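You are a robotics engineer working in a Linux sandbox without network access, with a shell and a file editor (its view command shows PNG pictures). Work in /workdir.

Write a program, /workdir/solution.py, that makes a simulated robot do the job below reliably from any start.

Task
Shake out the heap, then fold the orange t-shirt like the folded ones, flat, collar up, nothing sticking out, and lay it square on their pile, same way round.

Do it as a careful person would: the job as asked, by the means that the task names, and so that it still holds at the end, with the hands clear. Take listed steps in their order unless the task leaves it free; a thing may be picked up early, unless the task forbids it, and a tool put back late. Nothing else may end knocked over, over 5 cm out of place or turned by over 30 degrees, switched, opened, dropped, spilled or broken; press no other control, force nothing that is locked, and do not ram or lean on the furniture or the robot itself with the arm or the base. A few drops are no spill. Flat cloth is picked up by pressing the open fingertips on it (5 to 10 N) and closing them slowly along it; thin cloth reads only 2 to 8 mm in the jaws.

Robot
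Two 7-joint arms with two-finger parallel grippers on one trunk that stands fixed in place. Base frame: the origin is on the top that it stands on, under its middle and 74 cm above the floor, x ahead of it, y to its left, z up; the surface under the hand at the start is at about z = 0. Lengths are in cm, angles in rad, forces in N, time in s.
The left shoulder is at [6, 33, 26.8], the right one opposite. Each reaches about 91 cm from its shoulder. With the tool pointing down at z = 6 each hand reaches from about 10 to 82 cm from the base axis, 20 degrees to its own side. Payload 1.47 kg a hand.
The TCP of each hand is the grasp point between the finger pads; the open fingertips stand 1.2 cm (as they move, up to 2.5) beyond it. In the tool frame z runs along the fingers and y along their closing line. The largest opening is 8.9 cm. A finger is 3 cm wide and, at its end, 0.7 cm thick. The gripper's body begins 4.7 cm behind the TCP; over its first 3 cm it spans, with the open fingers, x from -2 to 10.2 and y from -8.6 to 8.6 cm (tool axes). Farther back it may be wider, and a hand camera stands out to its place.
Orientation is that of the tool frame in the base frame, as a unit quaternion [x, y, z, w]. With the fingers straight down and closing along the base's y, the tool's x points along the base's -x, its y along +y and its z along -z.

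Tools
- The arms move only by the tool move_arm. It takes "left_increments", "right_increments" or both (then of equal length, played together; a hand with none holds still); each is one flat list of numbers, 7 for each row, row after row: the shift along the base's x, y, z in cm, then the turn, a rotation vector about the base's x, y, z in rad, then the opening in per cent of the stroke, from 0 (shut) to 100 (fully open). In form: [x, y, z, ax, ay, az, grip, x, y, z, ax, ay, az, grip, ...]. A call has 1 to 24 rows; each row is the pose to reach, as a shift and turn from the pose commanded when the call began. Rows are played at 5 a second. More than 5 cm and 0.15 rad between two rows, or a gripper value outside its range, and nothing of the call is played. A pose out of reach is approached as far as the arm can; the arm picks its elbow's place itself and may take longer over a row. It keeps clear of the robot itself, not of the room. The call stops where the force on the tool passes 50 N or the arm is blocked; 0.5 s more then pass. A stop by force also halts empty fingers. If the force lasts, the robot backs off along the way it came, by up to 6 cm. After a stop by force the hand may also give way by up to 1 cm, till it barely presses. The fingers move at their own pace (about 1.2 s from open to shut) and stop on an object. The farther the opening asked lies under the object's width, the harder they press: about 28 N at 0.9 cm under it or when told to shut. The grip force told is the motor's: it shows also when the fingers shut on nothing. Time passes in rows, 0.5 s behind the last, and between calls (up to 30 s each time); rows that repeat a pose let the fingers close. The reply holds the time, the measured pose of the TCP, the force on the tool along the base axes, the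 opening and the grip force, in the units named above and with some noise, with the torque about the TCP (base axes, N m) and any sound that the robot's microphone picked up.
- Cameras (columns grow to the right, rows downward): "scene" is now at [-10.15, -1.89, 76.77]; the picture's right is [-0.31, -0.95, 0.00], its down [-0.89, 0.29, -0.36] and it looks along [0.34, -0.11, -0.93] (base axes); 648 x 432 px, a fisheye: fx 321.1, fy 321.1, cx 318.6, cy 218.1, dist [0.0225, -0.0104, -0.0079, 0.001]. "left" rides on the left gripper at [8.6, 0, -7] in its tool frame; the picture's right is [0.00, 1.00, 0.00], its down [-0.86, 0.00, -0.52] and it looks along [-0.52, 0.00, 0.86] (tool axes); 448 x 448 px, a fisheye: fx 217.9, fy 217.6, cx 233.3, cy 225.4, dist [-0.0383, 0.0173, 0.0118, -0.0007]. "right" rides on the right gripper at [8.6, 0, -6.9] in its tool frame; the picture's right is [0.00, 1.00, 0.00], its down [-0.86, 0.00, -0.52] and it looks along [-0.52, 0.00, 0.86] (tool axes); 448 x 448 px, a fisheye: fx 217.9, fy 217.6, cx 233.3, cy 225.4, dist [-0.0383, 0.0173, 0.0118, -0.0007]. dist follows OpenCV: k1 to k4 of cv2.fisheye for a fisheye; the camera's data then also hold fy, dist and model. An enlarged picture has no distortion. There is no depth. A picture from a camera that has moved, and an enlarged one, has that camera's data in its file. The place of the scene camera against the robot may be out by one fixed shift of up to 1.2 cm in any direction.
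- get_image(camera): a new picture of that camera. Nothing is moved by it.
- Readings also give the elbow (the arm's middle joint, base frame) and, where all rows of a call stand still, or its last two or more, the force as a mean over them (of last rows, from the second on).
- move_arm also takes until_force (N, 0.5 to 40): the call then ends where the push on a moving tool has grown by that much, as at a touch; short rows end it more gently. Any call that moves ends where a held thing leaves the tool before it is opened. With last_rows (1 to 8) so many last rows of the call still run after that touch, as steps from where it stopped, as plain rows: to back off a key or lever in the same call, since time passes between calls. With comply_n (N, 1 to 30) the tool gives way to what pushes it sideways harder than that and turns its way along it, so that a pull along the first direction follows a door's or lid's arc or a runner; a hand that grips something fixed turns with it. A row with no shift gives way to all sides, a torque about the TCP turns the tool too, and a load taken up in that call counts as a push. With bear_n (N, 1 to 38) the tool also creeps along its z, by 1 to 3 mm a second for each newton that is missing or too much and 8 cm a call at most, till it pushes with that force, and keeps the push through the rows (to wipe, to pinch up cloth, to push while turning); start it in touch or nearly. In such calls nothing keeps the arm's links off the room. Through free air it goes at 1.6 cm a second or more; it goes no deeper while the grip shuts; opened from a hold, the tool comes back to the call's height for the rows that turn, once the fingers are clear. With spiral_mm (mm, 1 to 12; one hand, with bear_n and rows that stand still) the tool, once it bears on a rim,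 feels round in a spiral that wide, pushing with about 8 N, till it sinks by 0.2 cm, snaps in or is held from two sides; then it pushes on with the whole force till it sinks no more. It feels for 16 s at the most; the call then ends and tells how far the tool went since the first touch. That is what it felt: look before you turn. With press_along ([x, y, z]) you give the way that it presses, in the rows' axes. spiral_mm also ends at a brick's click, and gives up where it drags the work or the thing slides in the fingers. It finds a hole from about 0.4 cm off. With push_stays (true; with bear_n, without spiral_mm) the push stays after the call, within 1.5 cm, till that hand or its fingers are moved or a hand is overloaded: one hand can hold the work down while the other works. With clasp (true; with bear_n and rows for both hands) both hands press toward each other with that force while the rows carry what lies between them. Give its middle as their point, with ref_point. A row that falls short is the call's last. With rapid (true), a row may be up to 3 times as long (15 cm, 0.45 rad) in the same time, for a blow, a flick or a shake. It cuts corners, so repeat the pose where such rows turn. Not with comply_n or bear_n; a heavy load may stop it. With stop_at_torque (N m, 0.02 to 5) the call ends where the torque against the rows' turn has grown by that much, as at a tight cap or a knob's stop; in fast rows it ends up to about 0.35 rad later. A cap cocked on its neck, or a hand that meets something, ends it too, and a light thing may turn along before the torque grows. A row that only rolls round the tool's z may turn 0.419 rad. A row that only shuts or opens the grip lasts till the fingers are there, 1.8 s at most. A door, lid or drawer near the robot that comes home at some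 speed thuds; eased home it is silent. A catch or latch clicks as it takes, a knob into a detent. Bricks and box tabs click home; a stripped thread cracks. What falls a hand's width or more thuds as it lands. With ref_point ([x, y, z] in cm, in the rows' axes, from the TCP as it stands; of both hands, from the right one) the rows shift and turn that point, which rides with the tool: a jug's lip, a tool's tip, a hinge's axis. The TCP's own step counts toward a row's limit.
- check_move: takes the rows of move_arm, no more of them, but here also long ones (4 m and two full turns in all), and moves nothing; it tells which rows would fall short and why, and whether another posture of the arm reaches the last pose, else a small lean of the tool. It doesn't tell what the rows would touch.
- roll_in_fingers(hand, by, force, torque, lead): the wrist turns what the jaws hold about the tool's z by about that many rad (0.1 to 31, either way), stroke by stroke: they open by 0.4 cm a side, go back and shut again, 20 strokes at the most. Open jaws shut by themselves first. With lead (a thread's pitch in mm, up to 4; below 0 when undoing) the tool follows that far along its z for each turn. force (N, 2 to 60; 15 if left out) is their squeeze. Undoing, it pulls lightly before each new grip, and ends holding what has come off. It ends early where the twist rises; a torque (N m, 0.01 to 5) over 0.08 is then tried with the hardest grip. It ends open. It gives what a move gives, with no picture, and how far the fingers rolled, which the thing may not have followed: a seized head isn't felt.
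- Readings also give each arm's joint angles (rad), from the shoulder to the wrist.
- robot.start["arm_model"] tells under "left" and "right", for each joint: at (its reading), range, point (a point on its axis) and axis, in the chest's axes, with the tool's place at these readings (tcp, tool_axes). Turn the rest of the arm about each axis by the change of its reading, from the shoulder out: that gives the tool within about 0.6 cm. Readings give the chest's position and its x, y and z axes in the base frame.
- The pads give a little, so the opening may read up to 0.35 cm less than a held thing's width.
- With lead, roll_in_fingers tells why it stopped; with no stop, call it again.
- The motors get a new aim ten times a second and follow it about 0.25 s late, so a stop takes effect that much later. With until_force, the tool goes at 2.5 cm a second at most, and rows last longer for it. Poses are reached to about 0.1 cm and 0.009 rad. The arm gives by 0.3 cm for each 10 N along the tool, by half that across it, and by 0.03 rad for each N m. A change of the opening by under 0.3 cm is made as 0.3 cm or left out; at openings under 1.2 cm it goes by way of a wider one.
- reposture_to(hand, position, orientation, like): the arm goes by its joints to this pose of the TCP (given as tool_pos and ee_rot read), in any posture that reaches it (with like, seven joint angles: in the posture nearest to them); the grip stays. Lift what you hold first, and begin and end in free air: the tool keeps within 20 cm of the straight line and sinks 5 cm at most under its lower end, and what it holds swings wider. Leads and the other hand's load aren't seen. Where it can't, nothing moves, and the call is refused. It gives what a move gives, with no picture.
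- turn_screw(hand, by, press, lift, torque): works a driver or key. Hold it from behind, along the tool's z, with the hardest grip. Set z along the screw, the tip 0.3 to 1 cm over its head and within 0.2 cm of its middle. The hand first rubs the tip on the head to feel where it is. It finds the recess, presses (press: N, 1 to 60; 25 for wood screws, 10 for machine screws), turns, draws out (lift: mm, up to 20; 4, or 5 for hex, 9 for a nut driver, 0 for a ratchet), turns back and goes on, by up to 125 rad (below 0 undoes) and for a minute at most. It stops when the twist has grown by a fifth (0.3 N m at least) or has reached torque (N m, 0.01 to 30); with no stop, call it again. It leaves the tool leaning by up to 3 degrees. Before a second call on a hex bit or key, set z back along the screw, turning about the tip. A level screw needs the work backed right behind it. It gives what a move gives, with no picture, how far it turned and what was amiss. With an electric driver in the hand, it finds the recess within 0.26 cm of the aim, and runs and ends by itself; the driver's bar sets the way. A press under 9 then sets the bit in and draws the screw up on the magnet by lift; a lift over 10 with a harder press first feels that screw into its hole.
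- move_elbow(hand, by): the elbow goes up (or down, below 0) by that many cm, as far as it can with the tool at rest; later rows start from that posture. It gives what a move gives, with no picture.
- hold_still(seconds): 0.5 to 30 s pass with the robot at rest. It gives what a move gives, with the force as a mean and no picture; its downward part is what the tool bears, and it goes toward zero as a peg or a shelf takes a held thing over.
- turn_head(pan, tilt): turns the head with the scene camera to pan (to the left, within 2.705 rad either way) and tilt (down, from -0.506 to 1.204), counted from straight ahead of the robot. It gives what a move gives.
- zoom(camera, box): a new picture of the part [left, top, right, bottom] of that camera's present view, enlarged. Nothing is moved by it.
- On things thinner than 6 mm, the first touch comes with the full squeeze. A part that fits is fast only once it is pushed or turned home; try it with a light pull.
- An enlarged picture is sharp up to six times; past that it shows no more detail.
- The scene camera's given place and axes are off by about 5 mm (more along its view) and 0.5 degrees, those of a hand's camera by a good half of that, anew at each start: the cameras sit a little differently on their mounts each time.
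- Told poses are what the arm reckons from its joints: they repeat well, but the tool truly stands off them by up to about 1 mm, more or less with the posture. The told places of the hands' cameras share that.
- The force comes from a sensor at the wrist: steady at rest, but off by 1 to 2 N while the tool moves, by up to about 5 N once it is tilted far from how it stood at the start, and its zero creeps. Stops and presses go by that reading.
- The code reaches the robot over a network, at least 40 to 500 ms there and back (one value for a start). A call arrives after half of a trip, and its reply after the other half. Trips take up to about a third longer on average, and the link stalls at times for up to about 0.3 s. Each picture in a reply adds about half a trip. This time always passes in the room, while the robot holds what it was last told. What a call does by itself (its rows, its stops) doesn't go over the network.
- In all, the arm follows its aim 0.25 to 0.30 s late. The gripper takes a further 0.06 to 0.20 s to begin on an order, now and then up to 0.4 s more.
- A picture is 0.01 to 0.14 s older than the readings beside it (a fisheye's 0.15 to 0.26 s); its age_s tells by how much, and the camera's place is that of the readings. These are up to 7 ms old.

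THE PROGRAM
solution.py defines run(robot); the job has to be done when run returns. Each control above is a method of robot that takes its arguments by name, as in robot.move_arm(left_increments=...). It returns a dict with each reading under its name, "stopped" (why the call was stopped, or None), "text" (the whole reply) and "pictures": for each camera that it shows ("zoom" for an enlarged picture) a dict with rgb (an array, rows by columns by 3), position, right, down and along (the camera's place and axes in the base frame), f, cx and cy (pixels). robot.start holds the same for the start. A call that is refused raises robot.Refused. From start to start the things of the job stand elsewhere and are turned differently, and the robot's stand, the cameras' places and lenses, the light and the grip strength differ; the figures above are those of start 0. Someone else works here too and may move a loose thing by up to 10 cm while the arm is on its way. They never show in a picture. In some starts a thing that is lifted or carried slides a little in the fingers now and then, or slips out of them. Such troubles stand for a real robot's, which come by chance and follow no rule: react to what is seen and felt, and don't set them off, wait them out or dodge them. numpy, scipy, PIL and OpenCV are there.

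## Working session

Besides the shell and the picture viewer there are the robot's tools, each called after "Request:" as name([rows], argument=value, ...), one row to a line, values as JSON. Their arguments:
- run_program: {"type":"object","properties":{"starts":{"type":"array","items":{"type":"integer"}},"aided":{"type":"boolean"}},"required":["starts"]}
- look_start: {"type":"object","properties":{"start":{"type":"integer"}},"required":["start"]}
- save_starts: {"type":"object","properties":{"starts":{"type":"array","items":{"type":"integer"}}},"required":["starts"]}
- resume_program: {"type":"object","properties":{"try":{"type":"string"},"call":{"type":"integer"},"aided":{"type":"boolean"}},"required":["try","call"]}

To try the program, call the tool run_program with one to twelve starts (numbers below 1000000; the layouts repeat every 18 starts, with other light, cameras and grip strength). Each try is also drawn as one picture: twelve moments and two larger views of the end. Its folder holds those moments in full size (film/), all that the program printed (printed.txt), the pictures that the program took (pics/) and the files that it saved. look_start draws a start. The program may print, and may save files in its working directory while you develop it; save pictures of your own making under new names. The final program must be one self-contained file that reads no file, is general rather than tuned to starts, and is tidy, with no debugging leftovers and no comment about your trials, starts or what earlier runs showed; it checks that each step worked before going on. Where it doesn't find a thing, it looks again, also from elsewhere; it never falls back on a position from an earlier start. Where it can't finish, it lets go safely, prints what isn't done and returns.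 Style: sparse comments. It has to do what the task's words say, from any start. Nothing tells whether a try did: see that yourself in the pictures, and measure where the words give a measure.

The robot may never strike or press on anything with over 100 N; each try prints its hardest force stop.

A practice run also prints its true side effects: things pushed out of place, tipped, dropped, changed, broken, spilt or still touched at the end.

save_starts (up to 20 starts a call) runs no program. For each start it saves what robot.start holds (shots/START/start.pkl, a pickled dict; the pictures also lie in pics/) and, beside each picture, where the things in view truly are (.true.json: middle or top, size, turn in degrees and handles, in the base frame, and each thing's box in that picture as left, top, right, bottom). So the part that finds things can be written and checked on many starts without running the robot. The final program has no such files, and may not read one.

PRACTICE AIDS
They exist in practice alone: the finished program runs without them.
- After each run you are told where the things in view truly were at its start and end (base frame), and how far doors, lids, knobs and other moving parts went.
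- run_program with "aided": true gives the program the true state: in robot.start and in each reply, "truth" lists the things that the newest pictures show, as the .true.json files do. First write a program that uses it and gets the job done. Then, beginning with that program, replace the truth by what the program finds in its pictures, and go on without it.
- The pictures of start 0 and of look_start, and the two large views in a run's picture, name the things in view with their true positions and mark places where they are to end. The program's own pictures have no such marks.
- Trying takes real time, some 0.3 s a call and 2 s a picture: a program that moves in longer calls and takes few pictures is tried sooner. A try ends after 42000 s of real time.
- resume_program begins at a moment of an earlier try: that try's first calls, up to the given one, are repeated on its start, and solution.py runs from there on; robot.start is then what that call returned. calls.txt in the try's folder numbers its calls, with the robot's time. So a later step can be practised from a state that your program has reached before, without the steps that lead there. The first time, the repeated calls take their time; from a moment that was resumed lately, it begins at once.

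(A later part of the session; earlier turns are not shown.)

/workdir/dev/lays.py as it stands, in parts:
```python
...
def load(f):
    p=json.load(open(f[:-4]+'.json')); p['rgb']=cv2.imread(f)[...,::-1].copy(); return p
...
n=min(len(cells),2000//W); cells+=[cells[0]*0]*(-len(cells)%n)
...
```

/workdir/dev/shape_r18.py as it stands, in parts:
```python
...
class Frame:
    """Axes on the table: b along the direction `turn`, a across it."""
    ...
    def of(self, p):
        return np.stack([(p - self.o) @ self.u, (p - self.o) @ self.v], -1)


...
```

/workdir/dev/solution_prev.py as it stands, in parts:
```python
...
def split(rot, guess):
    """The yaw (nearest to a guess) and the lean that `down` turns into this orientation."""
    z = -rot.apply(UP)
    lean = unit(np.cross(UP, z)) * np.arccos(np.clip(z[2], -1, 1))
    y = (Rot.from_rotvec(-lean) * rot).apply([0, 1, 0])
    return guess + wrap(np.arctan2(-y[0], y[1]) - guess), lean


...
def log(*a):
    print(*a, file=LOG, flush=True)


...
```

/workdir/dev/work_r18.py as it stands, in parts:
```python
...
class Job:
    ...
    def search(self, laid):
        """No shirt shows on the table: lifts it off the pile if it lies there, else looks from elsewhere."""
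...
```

View /workdir/pics/m1.png

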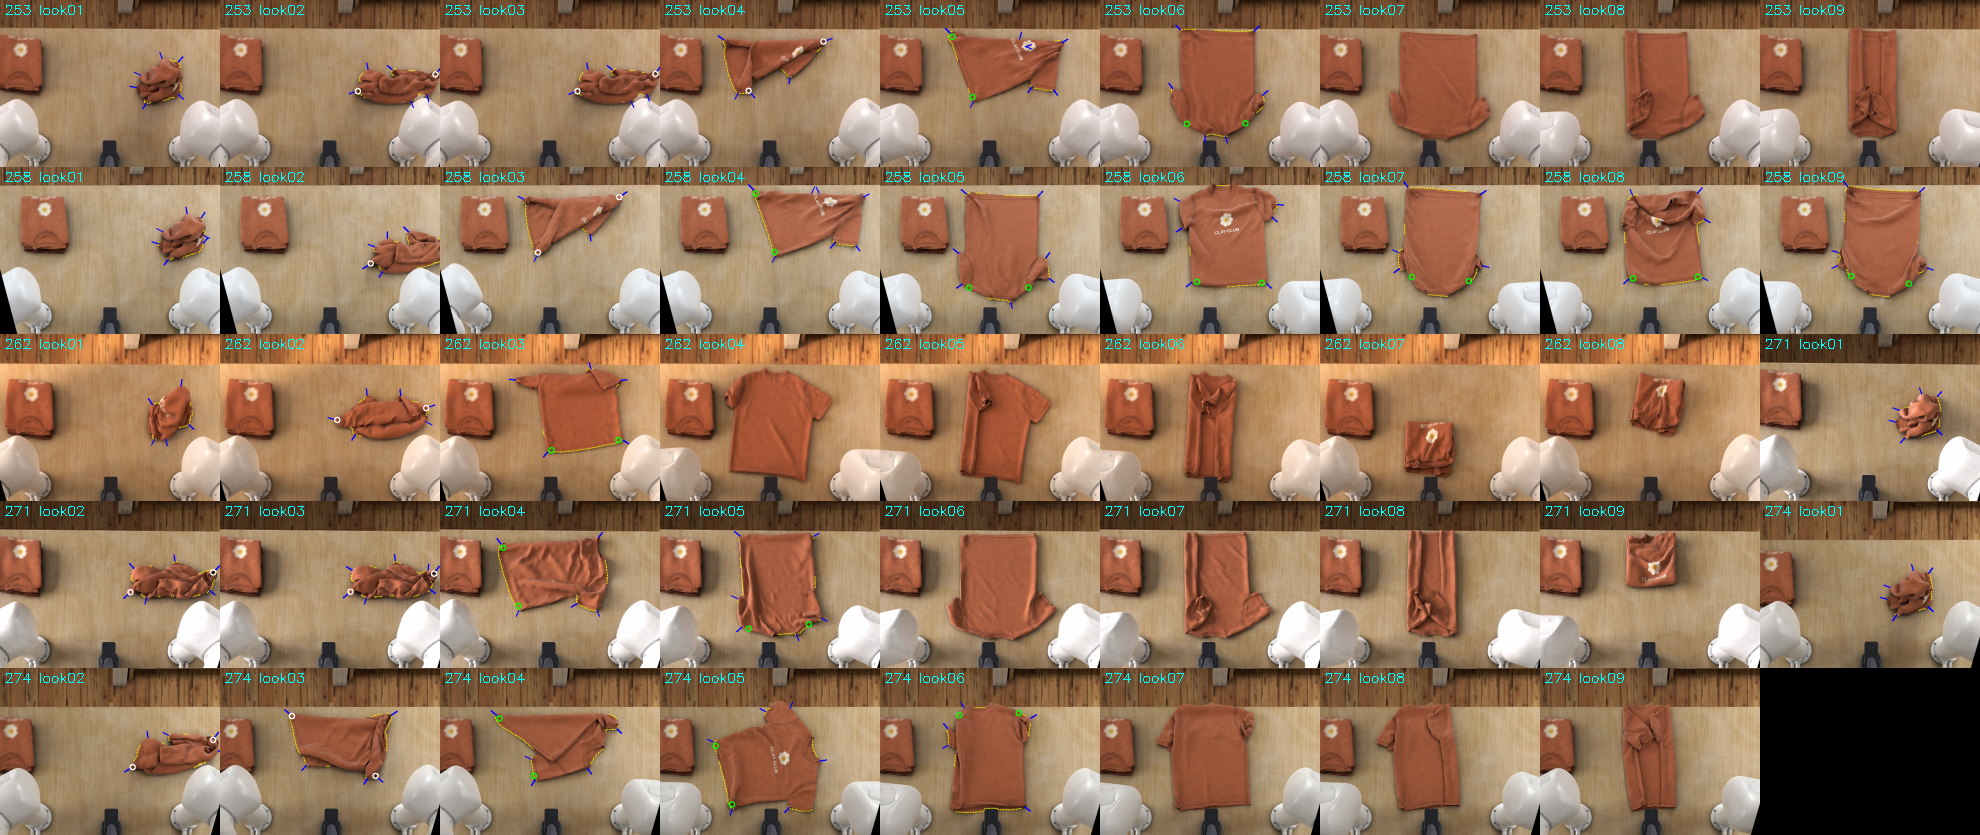

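View /workdir/pics/m2.png

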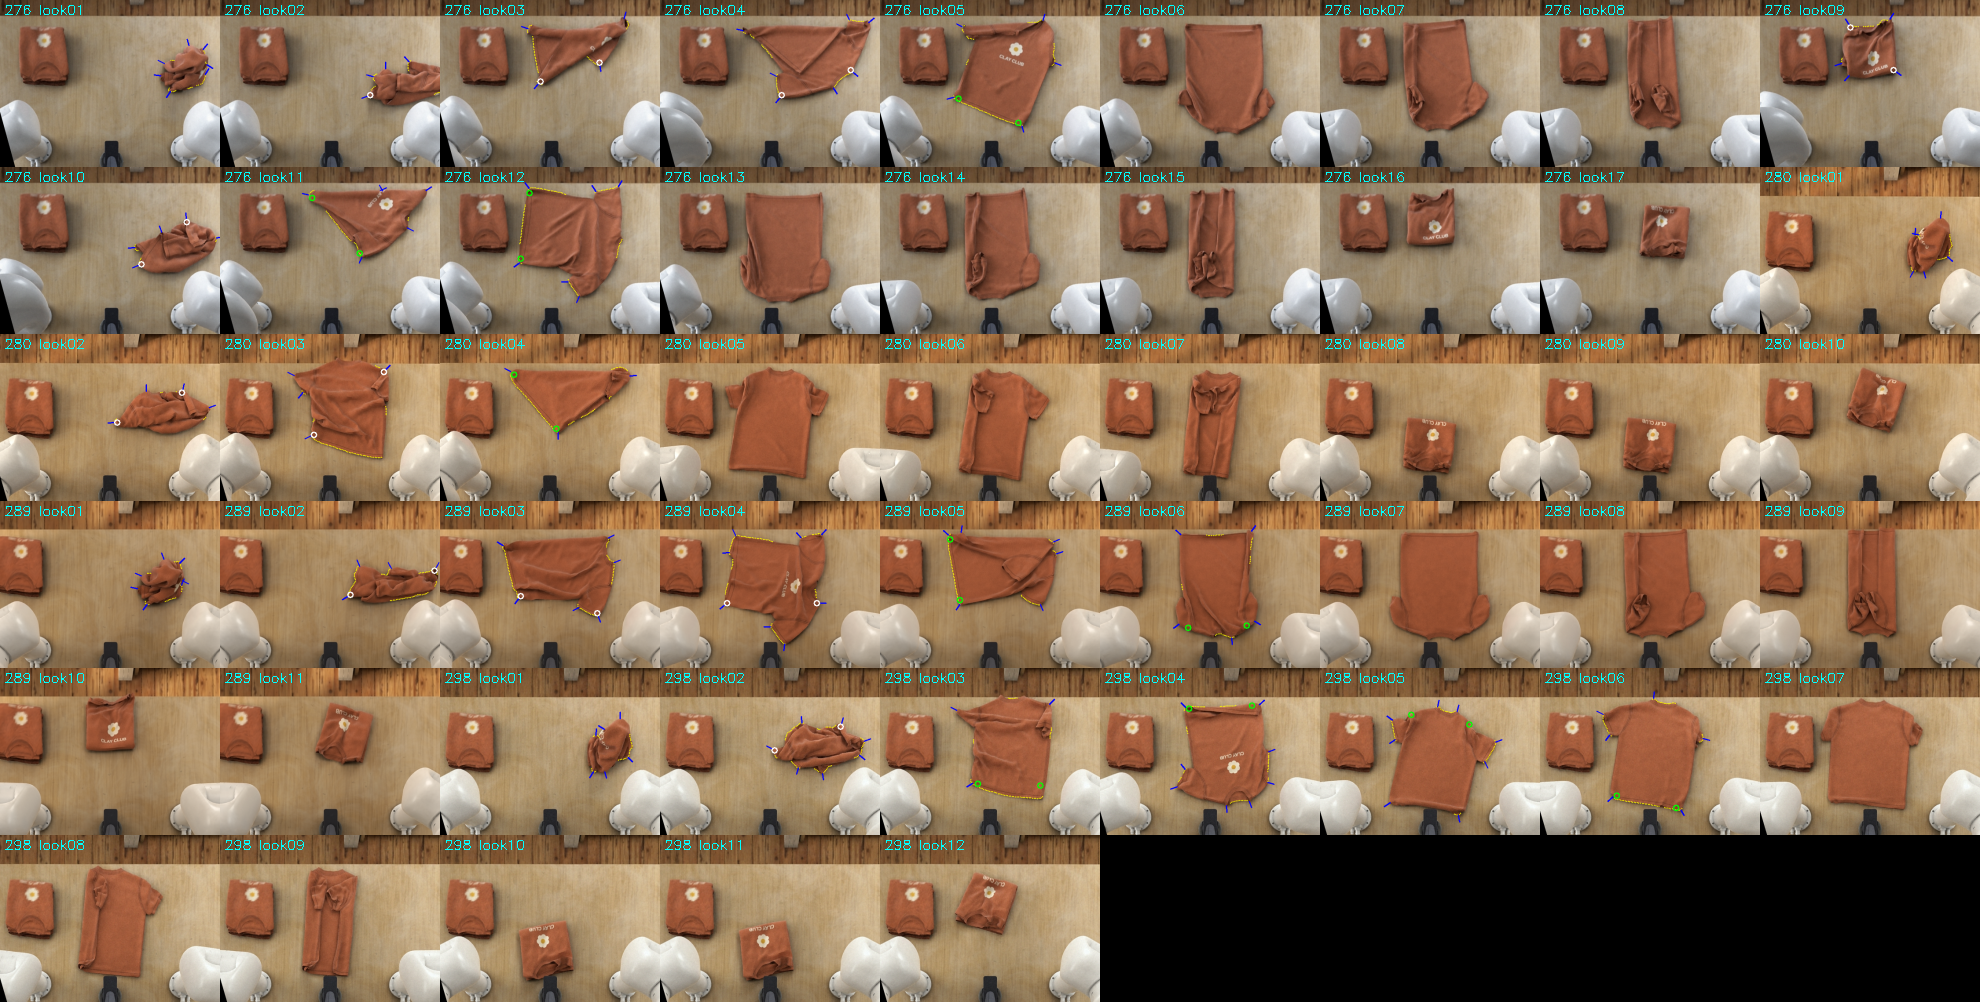

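View /workdir/pics/m.png

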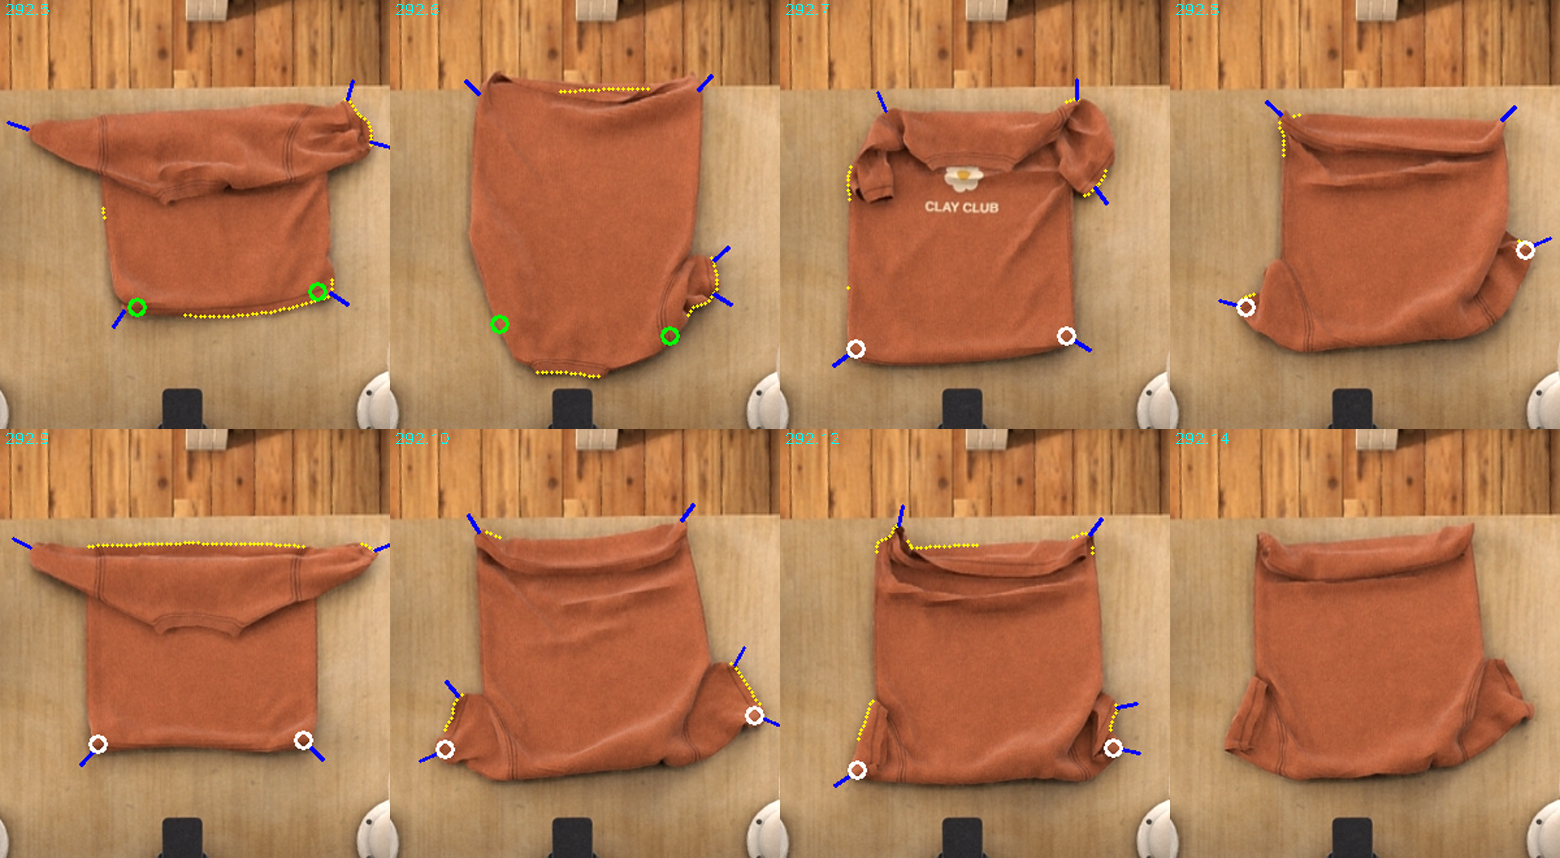

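```bash
cd /workdir; python3 - <<'E'
import json,glob,re,ast,sys,numpy as np
sys.path.insert(0,'.'); import os; os.chdir('/tmp'); sys.path.insert(0,'/workdir'); import solution as S
print(json.load(open('/workdir/shots/1/pics/000_scene.true.json'))['things'][1])
for f in sorted(glob.glob('/workdir/runs/01[2-8]_*/log.txt')):
    s=int(re.search(r'start(\d+)',f)[1]); L=open(f).read().split('\n')
    th=json.load(open(f'/workdir/shots/{s%18}/pics/000_scene.true.json'))['things']
    F=S.Frame(th[1]['centre'][:2],np.radians(th[1]['yaw']-90))
    pk=[]
    for l in L:
        if l.startswith('packet'): pk.append(re.findall(r'\[([^\]]*)\]',l)[1:]+[l.split()[-1]])
        if l.startswith('end ['):
            t=ast.literal_eval(l[4:])[0]; c=F.of(np.array(t['corners'])[:,:2]); n=F.of(np.array(t['neck'][:2])); h=F.of(np.array(t['own_corners'])[:2,:2]); m=F.of(np.array(t['centre'][:2]))
            b=np.sort(c[:,1]); a=np.sort(c[:,0])
            print(f[14:-8],'H' if s%18 in(1,4,6,10) else ' ',f'w {a[2:].mean()-a[:2].mean():.1f} fold {b[2:].mean():.1f} corners {b[:2].mean():.1f} neck {n[0]-a.mean():.1f},{n[1]:.1f} hem {h[:,1].mean():.1f} top {t["top_z"]} open {t["lies_open"]} |',' | '.join(' '.join(p) for p in pk[-3:]))
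E
cat dev/lays.py dev/carry.py
```

```text
{'name': 'folded orange t-shirt', 'centre': [42.8, 39.5, 3.1], 'size': [21.5, 24.4, 2.1], 'yaw': 87.0, 'tilt': 0, 'foot_top_z': [2.1, 4.1], 'box': [43, 234, 118, 341]}
012_start81   w 21.3 fold 11.4 corners -11.1 neck 1.0,-10.3 hem -11.1 top 7.8 open 0.29 | 22.6 24.3 0.8 3.9 3.9] | 21.8 25.3 0.  6.4 6.4] | 22.  22.5 0.2 4.4 4.4]
012_start86   w 20.2 fold 11.4 corners -10.9 neck -2.8,-11.0 hem -10.3 top 7.9 open 0.29 | 21.5 24.  -0.6  3.6 3.6] | 21.3 24.5 -0.8  6.2 6.2] | 21.7 23.1 -0.4  3.9 3.9]
013_start105   w 19.8 fold 12.0 corners -11.0 neck -0.5,-10.7 hem -8.7 top 7.6 open 0.27 | 21.  23.9 0.1 2.7 14.6 | 20.6 24.9 0.1 4.8 17.3 | 20.6 23.5 0.2 3.2 14.9
013_start108   w 21.1 fold 12.4 corners -10.1 neck 0.6,-11.7 hem -9.0 top 7.5 open 0.3 | 21.9 24.2 0.4 2.3 14.4 | 21.8 24.8 0.1 4.7 17.1 | 21.5 23.5 0.3 3.  14.8
013_start109 H w 23.3 fold 13.5 corners -11.1 neck -4.5,-10.5 hem 3.8 top 8.4 open 0.37 | 22.  24.5 -1.9  3.2 15.5 | 22.  25.2 -1.7  5.3 17.9 | 23.1 25.2 -1.4  1.9 14.5
013_start113   w 19.8 fold 12.1 corners -10.7 neck -0.5,-11.4 hem -8.7 top 7.2 open 0.28 | 20.6 24.  -0.1  2.5 14.5 | 20.4 24.9 -0.2  4.8 17.2 | 20.8 23.2 0.  3.2 14.8
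013_start120   w 21.0 fold 11.6 corners -9.5 neck -1.7,-11.5 hem -9.8 top 7.9 open 0.28 | 21.4 24.2 -1.4  3.2 15.3 | 21.1 24.7 -1.2  6.  18.3 | 20.7 23.6 -0.7  4.2 16.0
013_start127 H w 20.7 fold 11.8 corners -9.5 neck 0.4,-10.4 hem -9.7 top 9.2 open 0.27 | 21.4 24.9 -0.2  4.8 17.3 | 21.1 25.  -0.6  5.1 17.6 | 20.5 23.6 -0.2  4.3 16.0
014_start200   w 20.3 fold 10.4 corners -11.0 neck 0.1,-11.6 hem -11.2 top 8.0 open 0.27 | 21.6 24.3 0.4 3.4 15.6 | 21.5 24.6 0.1 5.5 17.8 | 20.6 22.8 0.7 4.5 15.9
014_start203   w 18.9 fold 11.5 corners -10.4 neck -0.2,-10.9 hem -10.3 top 8.3 open 0.26 | 20.5 24.2 -0.3  3.3 15.4 | 20.2 24.1 -0.   5.5 17.5 | 19.6 22.6 -0.4  4.3 15.6
014_start205   w 19.7 fold 11.4 corners -10.6 neck -0.3,-11.6 hem -9.9 top 7.5 open 0.27 | 21.2 24.6 0.1 3.4 15.7 | 20.7 24.5 0.1 5.1 17.3 | 20.9 22.9 -0.   3.7 15.1
014_start207   w 20.1 fold 11.4 corners -9.5 neck -0.5,-10.0 hem -10.0 top 7.9 open 0.26 | 20.7 23.7 -0.5  3.7 15.6 | 20.4 24.5 -0.6  5.9 18.1 | 20.  22.4 -0.1  4.4 15.6
014_start209   w 19.7 fold 11.8 corners -11.2 neck -0.0,-11.7 hem -9.3 top 7.4 open 0.28 | 21.4 24.  0.5 2.9 14.9 | 21.  24.8 -0.1  4.5 16.9 | 20.9 23.3 -0.   3.2 14.8
014_start210   w 19.7 fold 11.5 corners -11.7 neck -1.1,-11.1 hem -9.1 top 8.2 open 0.28 | 21.8 24.5 0.1 2.7 14.9 | 21.3 25.9 -0.   4.4 17.3 | 21.7 23.3 -0.4  2.4 14.0
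014_start211   w 19.7 fold 11.4 corners -11.0 neck -0.5,-10.4 hem -9.2 top 7.9 open 0.27 | 21.  24.7 -0.1  3.4 15.8 | 20.6 25.5 -0.1  4.5 17.3 | 21.2 22.6 -0.3  2.8 14.2
014_start212   w 18.6 fold 11.5 corners -11.0 neck -1.3,-11.1 hem -9.5 top 7.7 open 0.27 | 21.5 24.8 -0.6  2.9 15.3 | 20.8 24.9 -0.4  5.2 17.7 | 20.8 22.7 -0.1  3.4 14.8
014_start213   w 20.7 fold 11.4 corners -10.6 neck -0.7,-10.8 hem -8.8 top 9.7 open 0.28 | 21.9 24.  1.1 1.7 13.6 | 21.4 25.8 0.8 4.4 17.3 | 21.8 23.  0.4 2.3 13.8
015_start198   w 20.2 fold 11.2 corners -9.5 neck -2.2,-10.2 hem -9.2 top 8.1 open 0.26 | 21.3 24.2 -0.6  3.1 15.2 | 21.3 24.3 -0.4  4.3 16.5 | 21. 22. -0.4  3.  14.0
015_start215   w 19.2 fold 11.8 corners -11.1 neck 0.1,-11.2 hem -8.9 top 7.4 open 0.27 | 21.1 24.4 -0.1  2.3 14.5 | 20.9 26.3 0.2 4.8 17.9 | 20.1 23.2 -0.1  3.1 14.7
015_start217 H w 19.8 fold 10.7 corners -10.6 neck -1.5,-12.0 hem -10.0 top 8.5 open 0.28 | 23.6 22.7 -2.5  2.4 13.7 | 23.1 23.8 -2.5  4.9 16.7 | 22.4 23.  -1.9  3.4 14.9
015_start218   w 20.1 fold 11.2 corners -10.3 neck -0.9,-11.2 hem -9.3 top 7.7 open 0.27 | 20.7 24.3 0.  3.1 15.3 | 20.3 24.8 -0.2  5.2 17.6 | 20.3 22.5 0.  3.4 14.6
015_start219   w 20.0 fold 11.5 corners -11.1 neck -0.7,-12.1 hem -10.1 top 7.4 open 0.28 | 21.3 25.3 0.1 3.6 16.2 | 21.1 24.5 -0.2  5.2 17.4 | 20.6 23.5 -0.3  3.8 15.5
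015_start244 H w 19.5 fold 10.7 corners -10.5 neck -1.0,-10.6 hem -10.6 top 8.1 open 0.25 | 21.  24.6 0.4 4.6 16.9 | 20.7 25.2 -0.1  5.6 18.2 | 19.6 22.4 0.  3.5 14.7
018_start253 H w 20.2 fold 10.8 corners -11.0 neck 1.2,-11.6 hem -10.5 top 8.8 open 0.27 | 21.6 23.4 -0.2  3.7 15.4 | 21.  24.5 -0.5  5.6 17.8 | 21.2 22.7 -0.3  4.8 16.2
018_start258 H w 20.7 fold 10.7 corners -9.8 neck -2.4,-7.3 hem -10.6 top 8.7 open 0.26 | 22.4 22.9 -0.1  4.4 15.9 | 21.5 25.1 0.1 6.1 18.7 | 21.7 21.4 0.  4.5 15.1
018_start262 H w 20.4 fold 9.5 corners -9.7 neck 2.1,-10.8 hem -11.7 top 9.2 open 0.26 | 22.2 23.9 1.  5.4 17.4 | 22.  25.4 0.3 6.  18.7 | 21.4 22.3 0.9 5.5 16.6
018_start271 H w 21.8 fold 10.7 corners -10.0 neck -3.3,-10.1 hem -10.3 top 8.3 open 0.27 | 22.3 23.2 -1.3  3.1 14.7 | 22.3 24.1 -1.6  4.8 16.8 | 22.2 21.9 -1.6  3.2 14.2
018_start274 H w 21.4 fold 10.5 corners -10.2 neck -2.4,-11.6 hem -9.6 top 8.3 open 0.27 | 22.5 24.  1.  4.7 16.7 | 22.2 24.8 0.7 5.6 18.0 | 21.6 23.  1.1 4.3 15.8
018_start276 H w 18.4 fold 10.4 corners -11.1 neck -1.4,-12.6 hem -10.1 top 8.9 open 0.26 | 21.2 23.2 -1.6  3.3 14.9 | 20.8 23.4 -1.8  4.6 16.3 | 20.8 23.3 -1.5  4.3 15.9
018_start280 H w 21.2 fold 10.5 corners -9.7 neck -1.1,-10.9 hem -9.9 top 8.5 open 0.27 | 22.1 23.4 1.2 5.  16.7 | 21.8 24.4 1.2 5.4 17.6 | 22.5 22.6 1.3 4.9 16.2
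018_start289 H w 20.0 fold 12.0 corners -9.9 neck -2.7,-10.1 hem -7.2 top 7.7 open 0.27 | 21.5 23.6 -1.5  2.1 13.9 | 21.4 25.  -1.5  4.4 16.9 | 20.8 22.8 -1.5  2.7 14.1
018_start298 H w 21.3 fold 10.7 corners -9.9 neck -2.4,-9.5 hem -9.7 top 8.8 open 0.26 | 22.4 23.2 -0.5  4.2 15.8 | 22.1 23.9 -0.4  4.9 16.9 | 21.8 21.7 -0.5  3.1 14.0
"""lays.py ROUND starts [W]: accepted lay-outs after a shake, and the side folds that followed"""
import sys,json,glob,cv2,re,numpy as np
sys.path.insert(0,'/workdir'); import solution as S
def load(f):
    p=json.load(open(f[:-4]+'.json')); p['rgb']=cv2.imread(f)[...,::-1].copy(); return p
cells=[];W=int(sys.argv[3]) if len(sys.argv)>3 else 330
for s in sys.argv[2].split(','):
    d=glob.glob(f'/workdir/runs/{int(sys.argv[1]):03d}_*start{s}')[0]
    L=open(d+'/log.txt').read().split('\n')
    files=[f for f in sorted(glob.glob(d+'/pics/*.png')) if '/000_' not in f]; k=0; shaken=False; seq=[]
    for i,l in enumerate(L):
        if l[:1]=='#' and re.search(r':(get_image|zoom) ',l): k+=1
        elif l.startswith('span'): shaken=True
        elif l.startswith('match') and shaken and L[i-1].startswith('look'):
            m=re.match(r'match \((.*?)\) \[(.*?)\] ([-\d.]+)',l); n=len(re.findall('1',m[1]))
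            seq=seq[:n]+[(files[k-1],S.Frame(np.array(m[2].split(),float),float(m[3])))]
            if len(seq)==3:
                for f,F in seq:
                    p=load(f); a,b=np.meshgrid(np.linspace(-31,31,W),np.linspace(55,-5,W))
                    uv=S.project(p,np.dstack([F.at(a,b),np.full(a.shape,0.4)])).astype(np.float32)
                    im=cv2.remap(p['rgb'],uv[...,0],uv[...,1],cv2.INTER_CUBIC)[...,::-1].copy()
                    cv2.putText(im,s,(4,14),0,0.5,(255,255,0),1); cells.append(im)
                seq=[]
n=min(len(cells),2000//W); cells+=[cells[0]*0]*(-len(cells)%n)
cv2.imwrite('/workdir/pics/m.png',np.vstack([np.hstack(cells[i:i+n]) for i in range(0,len(cells),n)]))
"""carry.py ROUND starts: readings of each carry"""
import sys,glob,re
for s in sys.argv[2].split(','):
    L=open(glob.glob(f'/workdir/runs/{int(sys.argv[1]):03d}_*start{s}')[0]+'/log.txt').read().split('\n')
    for i,l in enumerate(L):
        if l.startswith('on pile'):
            j=max(k for k in range(i) if L[k].startswith('packet'))
            print('##',s,L[j][:90],'|',l)
            for m in L[j+1:i]:
                if m.startswith('register'): print('   ',re.sub(r'array|\s+',' ',m)[:130])
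                elif re.search(r'(pinch|move|let_go|carry):move',m):
                    print('   ',re.sub(r' j3=[-0-9.]+|:move_arm t=[\d.]+|, real \d+/\d+','',m)[:190])
```

```bash
cd /workdir; python3 dev/lays.py 18 253,258,262,271,274,276,280,289,298 330; cat dev/t11.py; python3 dev/t11.py 18 2>&1 | tail -40 | cut -c1-260
```

```text
import re,sys,glob,ast,numpy as np
for rnd in sys.argv[1].split(','):
  for d in sorted(glob.glob(f'/workdir/runs/{int(rnd):03d}_*start*')):
    s=d.split('start')[-1]; L=open(d+'/log.txt').read().split('\n'); out=[]; t=None; last=None; shook=False
    for l in L:
        if l.startswith('look'):
            try: t=ast.literal_eval(l[l.index('{'):]); n=l.split()[1]
            except Exception: t=None
        if l.startswith('hanging'): shook=True; out.append('|') if out and out[-1]!='|' else 0
        m=re.match(r'match \((.*?)\) \[(.*?)\] (\S+) hem (\S+) off (\S+).*sleeve (\S+) bare (\S+)',l)
        if m and t and 'neck' in t:
            o=np.array(m[2].split(),float); a=float(m[3]); v=np.array([np.cos(a),np.sin(a)]); u=np.array([v[1],-v[0]]); p=np.array(t['neck'][:2])-o
            last=f"{n}:({m[1]}){'F' if v[0]>0 else 'N'} a={p@u:.1f} b={p@v:.1f} sl{m[6]}"
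        if 'pinch:move_arm' in l and last and re.search(r'o0\.\d+ g',l):
            os_=re.findall(r' o([\d.]+) g',l); pend=last+' '+'/'.join(os_); last=None
            if '()' not in pend: out.append(pend)
            else: out.append('?'+pend)
        if l.startswith('hanging') and len(out)>1 and out[-2].startswith('?'): del out[-2]; (out.pop() if len(out)>1 and out[-2]=='|' else 0)
        if l.startswith('packet'): out.append('P'+re.sub(r'.*\] \S+ (\[.*?\]).*spot (\[.*?\]).*',r'\1\2',l)); last=None
        if l.startswith('DONE'): out.append('DONE')
    print(rnd,s,' ; '.join(out))
18 253 | ; ?7:()N a=0.3 b=50.0 sl4.5 0.4/0.28 ; 8:(1,)N a=0.5 b=49.8 sl5.8 0.32/0.36 ; 9:(1, -1)N a=0.7 b=50.0 sl6.6 0.44/0.56 ; P[21.6 23.4][-0.2  3.7] ; P[21.  24.5][-0.5  5.6] ; P[21.2 22.7][-0.3  4.8] ; DONE
18 256 | ; ?2:()N a=-13.6 b=26.4 sl-3.8 0.36/0.2 ; |
18 258 | ; ?11:()N a=-0.4 b=50.7 sl2.9 0.61/0.23 ; 12:(1,)N a=-1.8 b=50.4 sl7.2 0.27/0.34 ; 13:(1, -1)N a=-1.2 b=50.3 sl6.5 0.34/0.65 ; P[22.4 22.9][-0.1  4.4] ; P[21.5 25.1][0.1 6.1] ; P[21.7 21.4][0.  4.5] ; DONE
18 262 | ; ?4:()F a=-0.5 b=49.4 sl4.0 0.44/0.32 ; 5:(-1,)F a=0.2 b=49.4 sl7.1 0.32/0.36 ; 6:(-1, 1)F a=0.8 b=49.2 sl7.0 0.6/0.4 ; P[22.2 23.9][1.  5.4] ; P[22.  25.4][0.3 6. ] ; P[21.4 22.3][0.9 5.5] ; DONE
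18 271 | ; ?6:()N a=-1.0 b=49.0 sl6.6 0.24/0.33 ; 7:(1,)N a=-2.3 b=49.0 sl6.9 0.33/0.4 ; 8:(1, -1)N a=-2.2 b=49.3 sl5.9 0.55/0.59 ; P[22.3 23.2][-1.3  3.1] ; P[22.3 24.1][-1.6  4.8] ; P[22.2 21.9][-1.6  3.2] ; DONE
18 274 | ; ?7:()F a=-2.6 b=46.8 sl3.1 0.31/0.31 ; 8:(1,)F a=-2.8 b=47.0 sl6.4 0.23/0.23 ; 9:(1, -1)F a=-2.2 b=47.6 sl5.9 0.65/0.65 ; P[22.5 24. ][1.  4.7] ; P[22.5 24. ][1.  4.7] ; P[22.2 24.8][0.7 5.6] ; P[21.6 23. ][1.1 4.3] ; DONE
18 276 | ; ?6:()N a=0.7 b=50.7 sl3.5 0.48/0.36 ; 7:(1,)N a=-1.5 b=50.1 sl6.7 0.32/0.24 ; 8:(1, -1)N a=-0.5 b=49.8 sl6.3 0.41/0.64 ; P[23.5 23.2][-1.6  3.4] ; 9:(1,)N a=-3.0 b=31.6 sl-3.8 4.48/0.64 ; | ; ?13:()N a=2.9 b=50.3 sl2.7 0.32/0.32 ; 14:(1,)N a=-0.1 b=
18 280 | ; ?5:()F a=0.1 b=48.9 sl5.0 0.29/0.29 ; 6:(-1,)F a=0.8 b=48.7 sl5.8 0.32/0.4 ; 7:(-1, 1)F a=0.4 b=49.1 sl6.4 0.4/0.65 ; P[22.2 23.3][1.2 5. ] ; P[22.1 23.4][1.2 5. ] ; P[21.8 24.4][1.2 5.4] ; P[22.5 22.6][1.3 4.9] ; DONE
18 289 | ; ?7:()N a=-0.4 b=49.1 sl5.3 0.36/0.28 ; 8:(1,)N a=-1.7 b=49.2 sl6.9 0.36/0.28 ; 9:(1, -1)N a=-1.4 b=49.1 sl6.4 0.6/0.69 ; P[21.5 23.6][-1.5  2.1] ; P[21.4 25. ][-1.5  4.4] ; P[20.8 22.8][-1.5  2.7] ; DONE
18 292 |
18 294 |
18 298 | ; ?7:()F a=-0.0 b=48.9 sl4.2 0.35/0.29 ; 8:(-1,)F a=-0.8 b=49.0 sl5.1 0.32/0.32 ; 9:(-1, 1)F a=-1.3 b=49.0 sl6.5 0.55/0.35 ; P[22.4 23.1][-0.6  4.2] ; P[22.4 23.2][-0.5  4.2] ; P[22.1 23.9][-0.4  4.9] ; P[21.8 21.7][-0.5  3.1] ; DONE
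```

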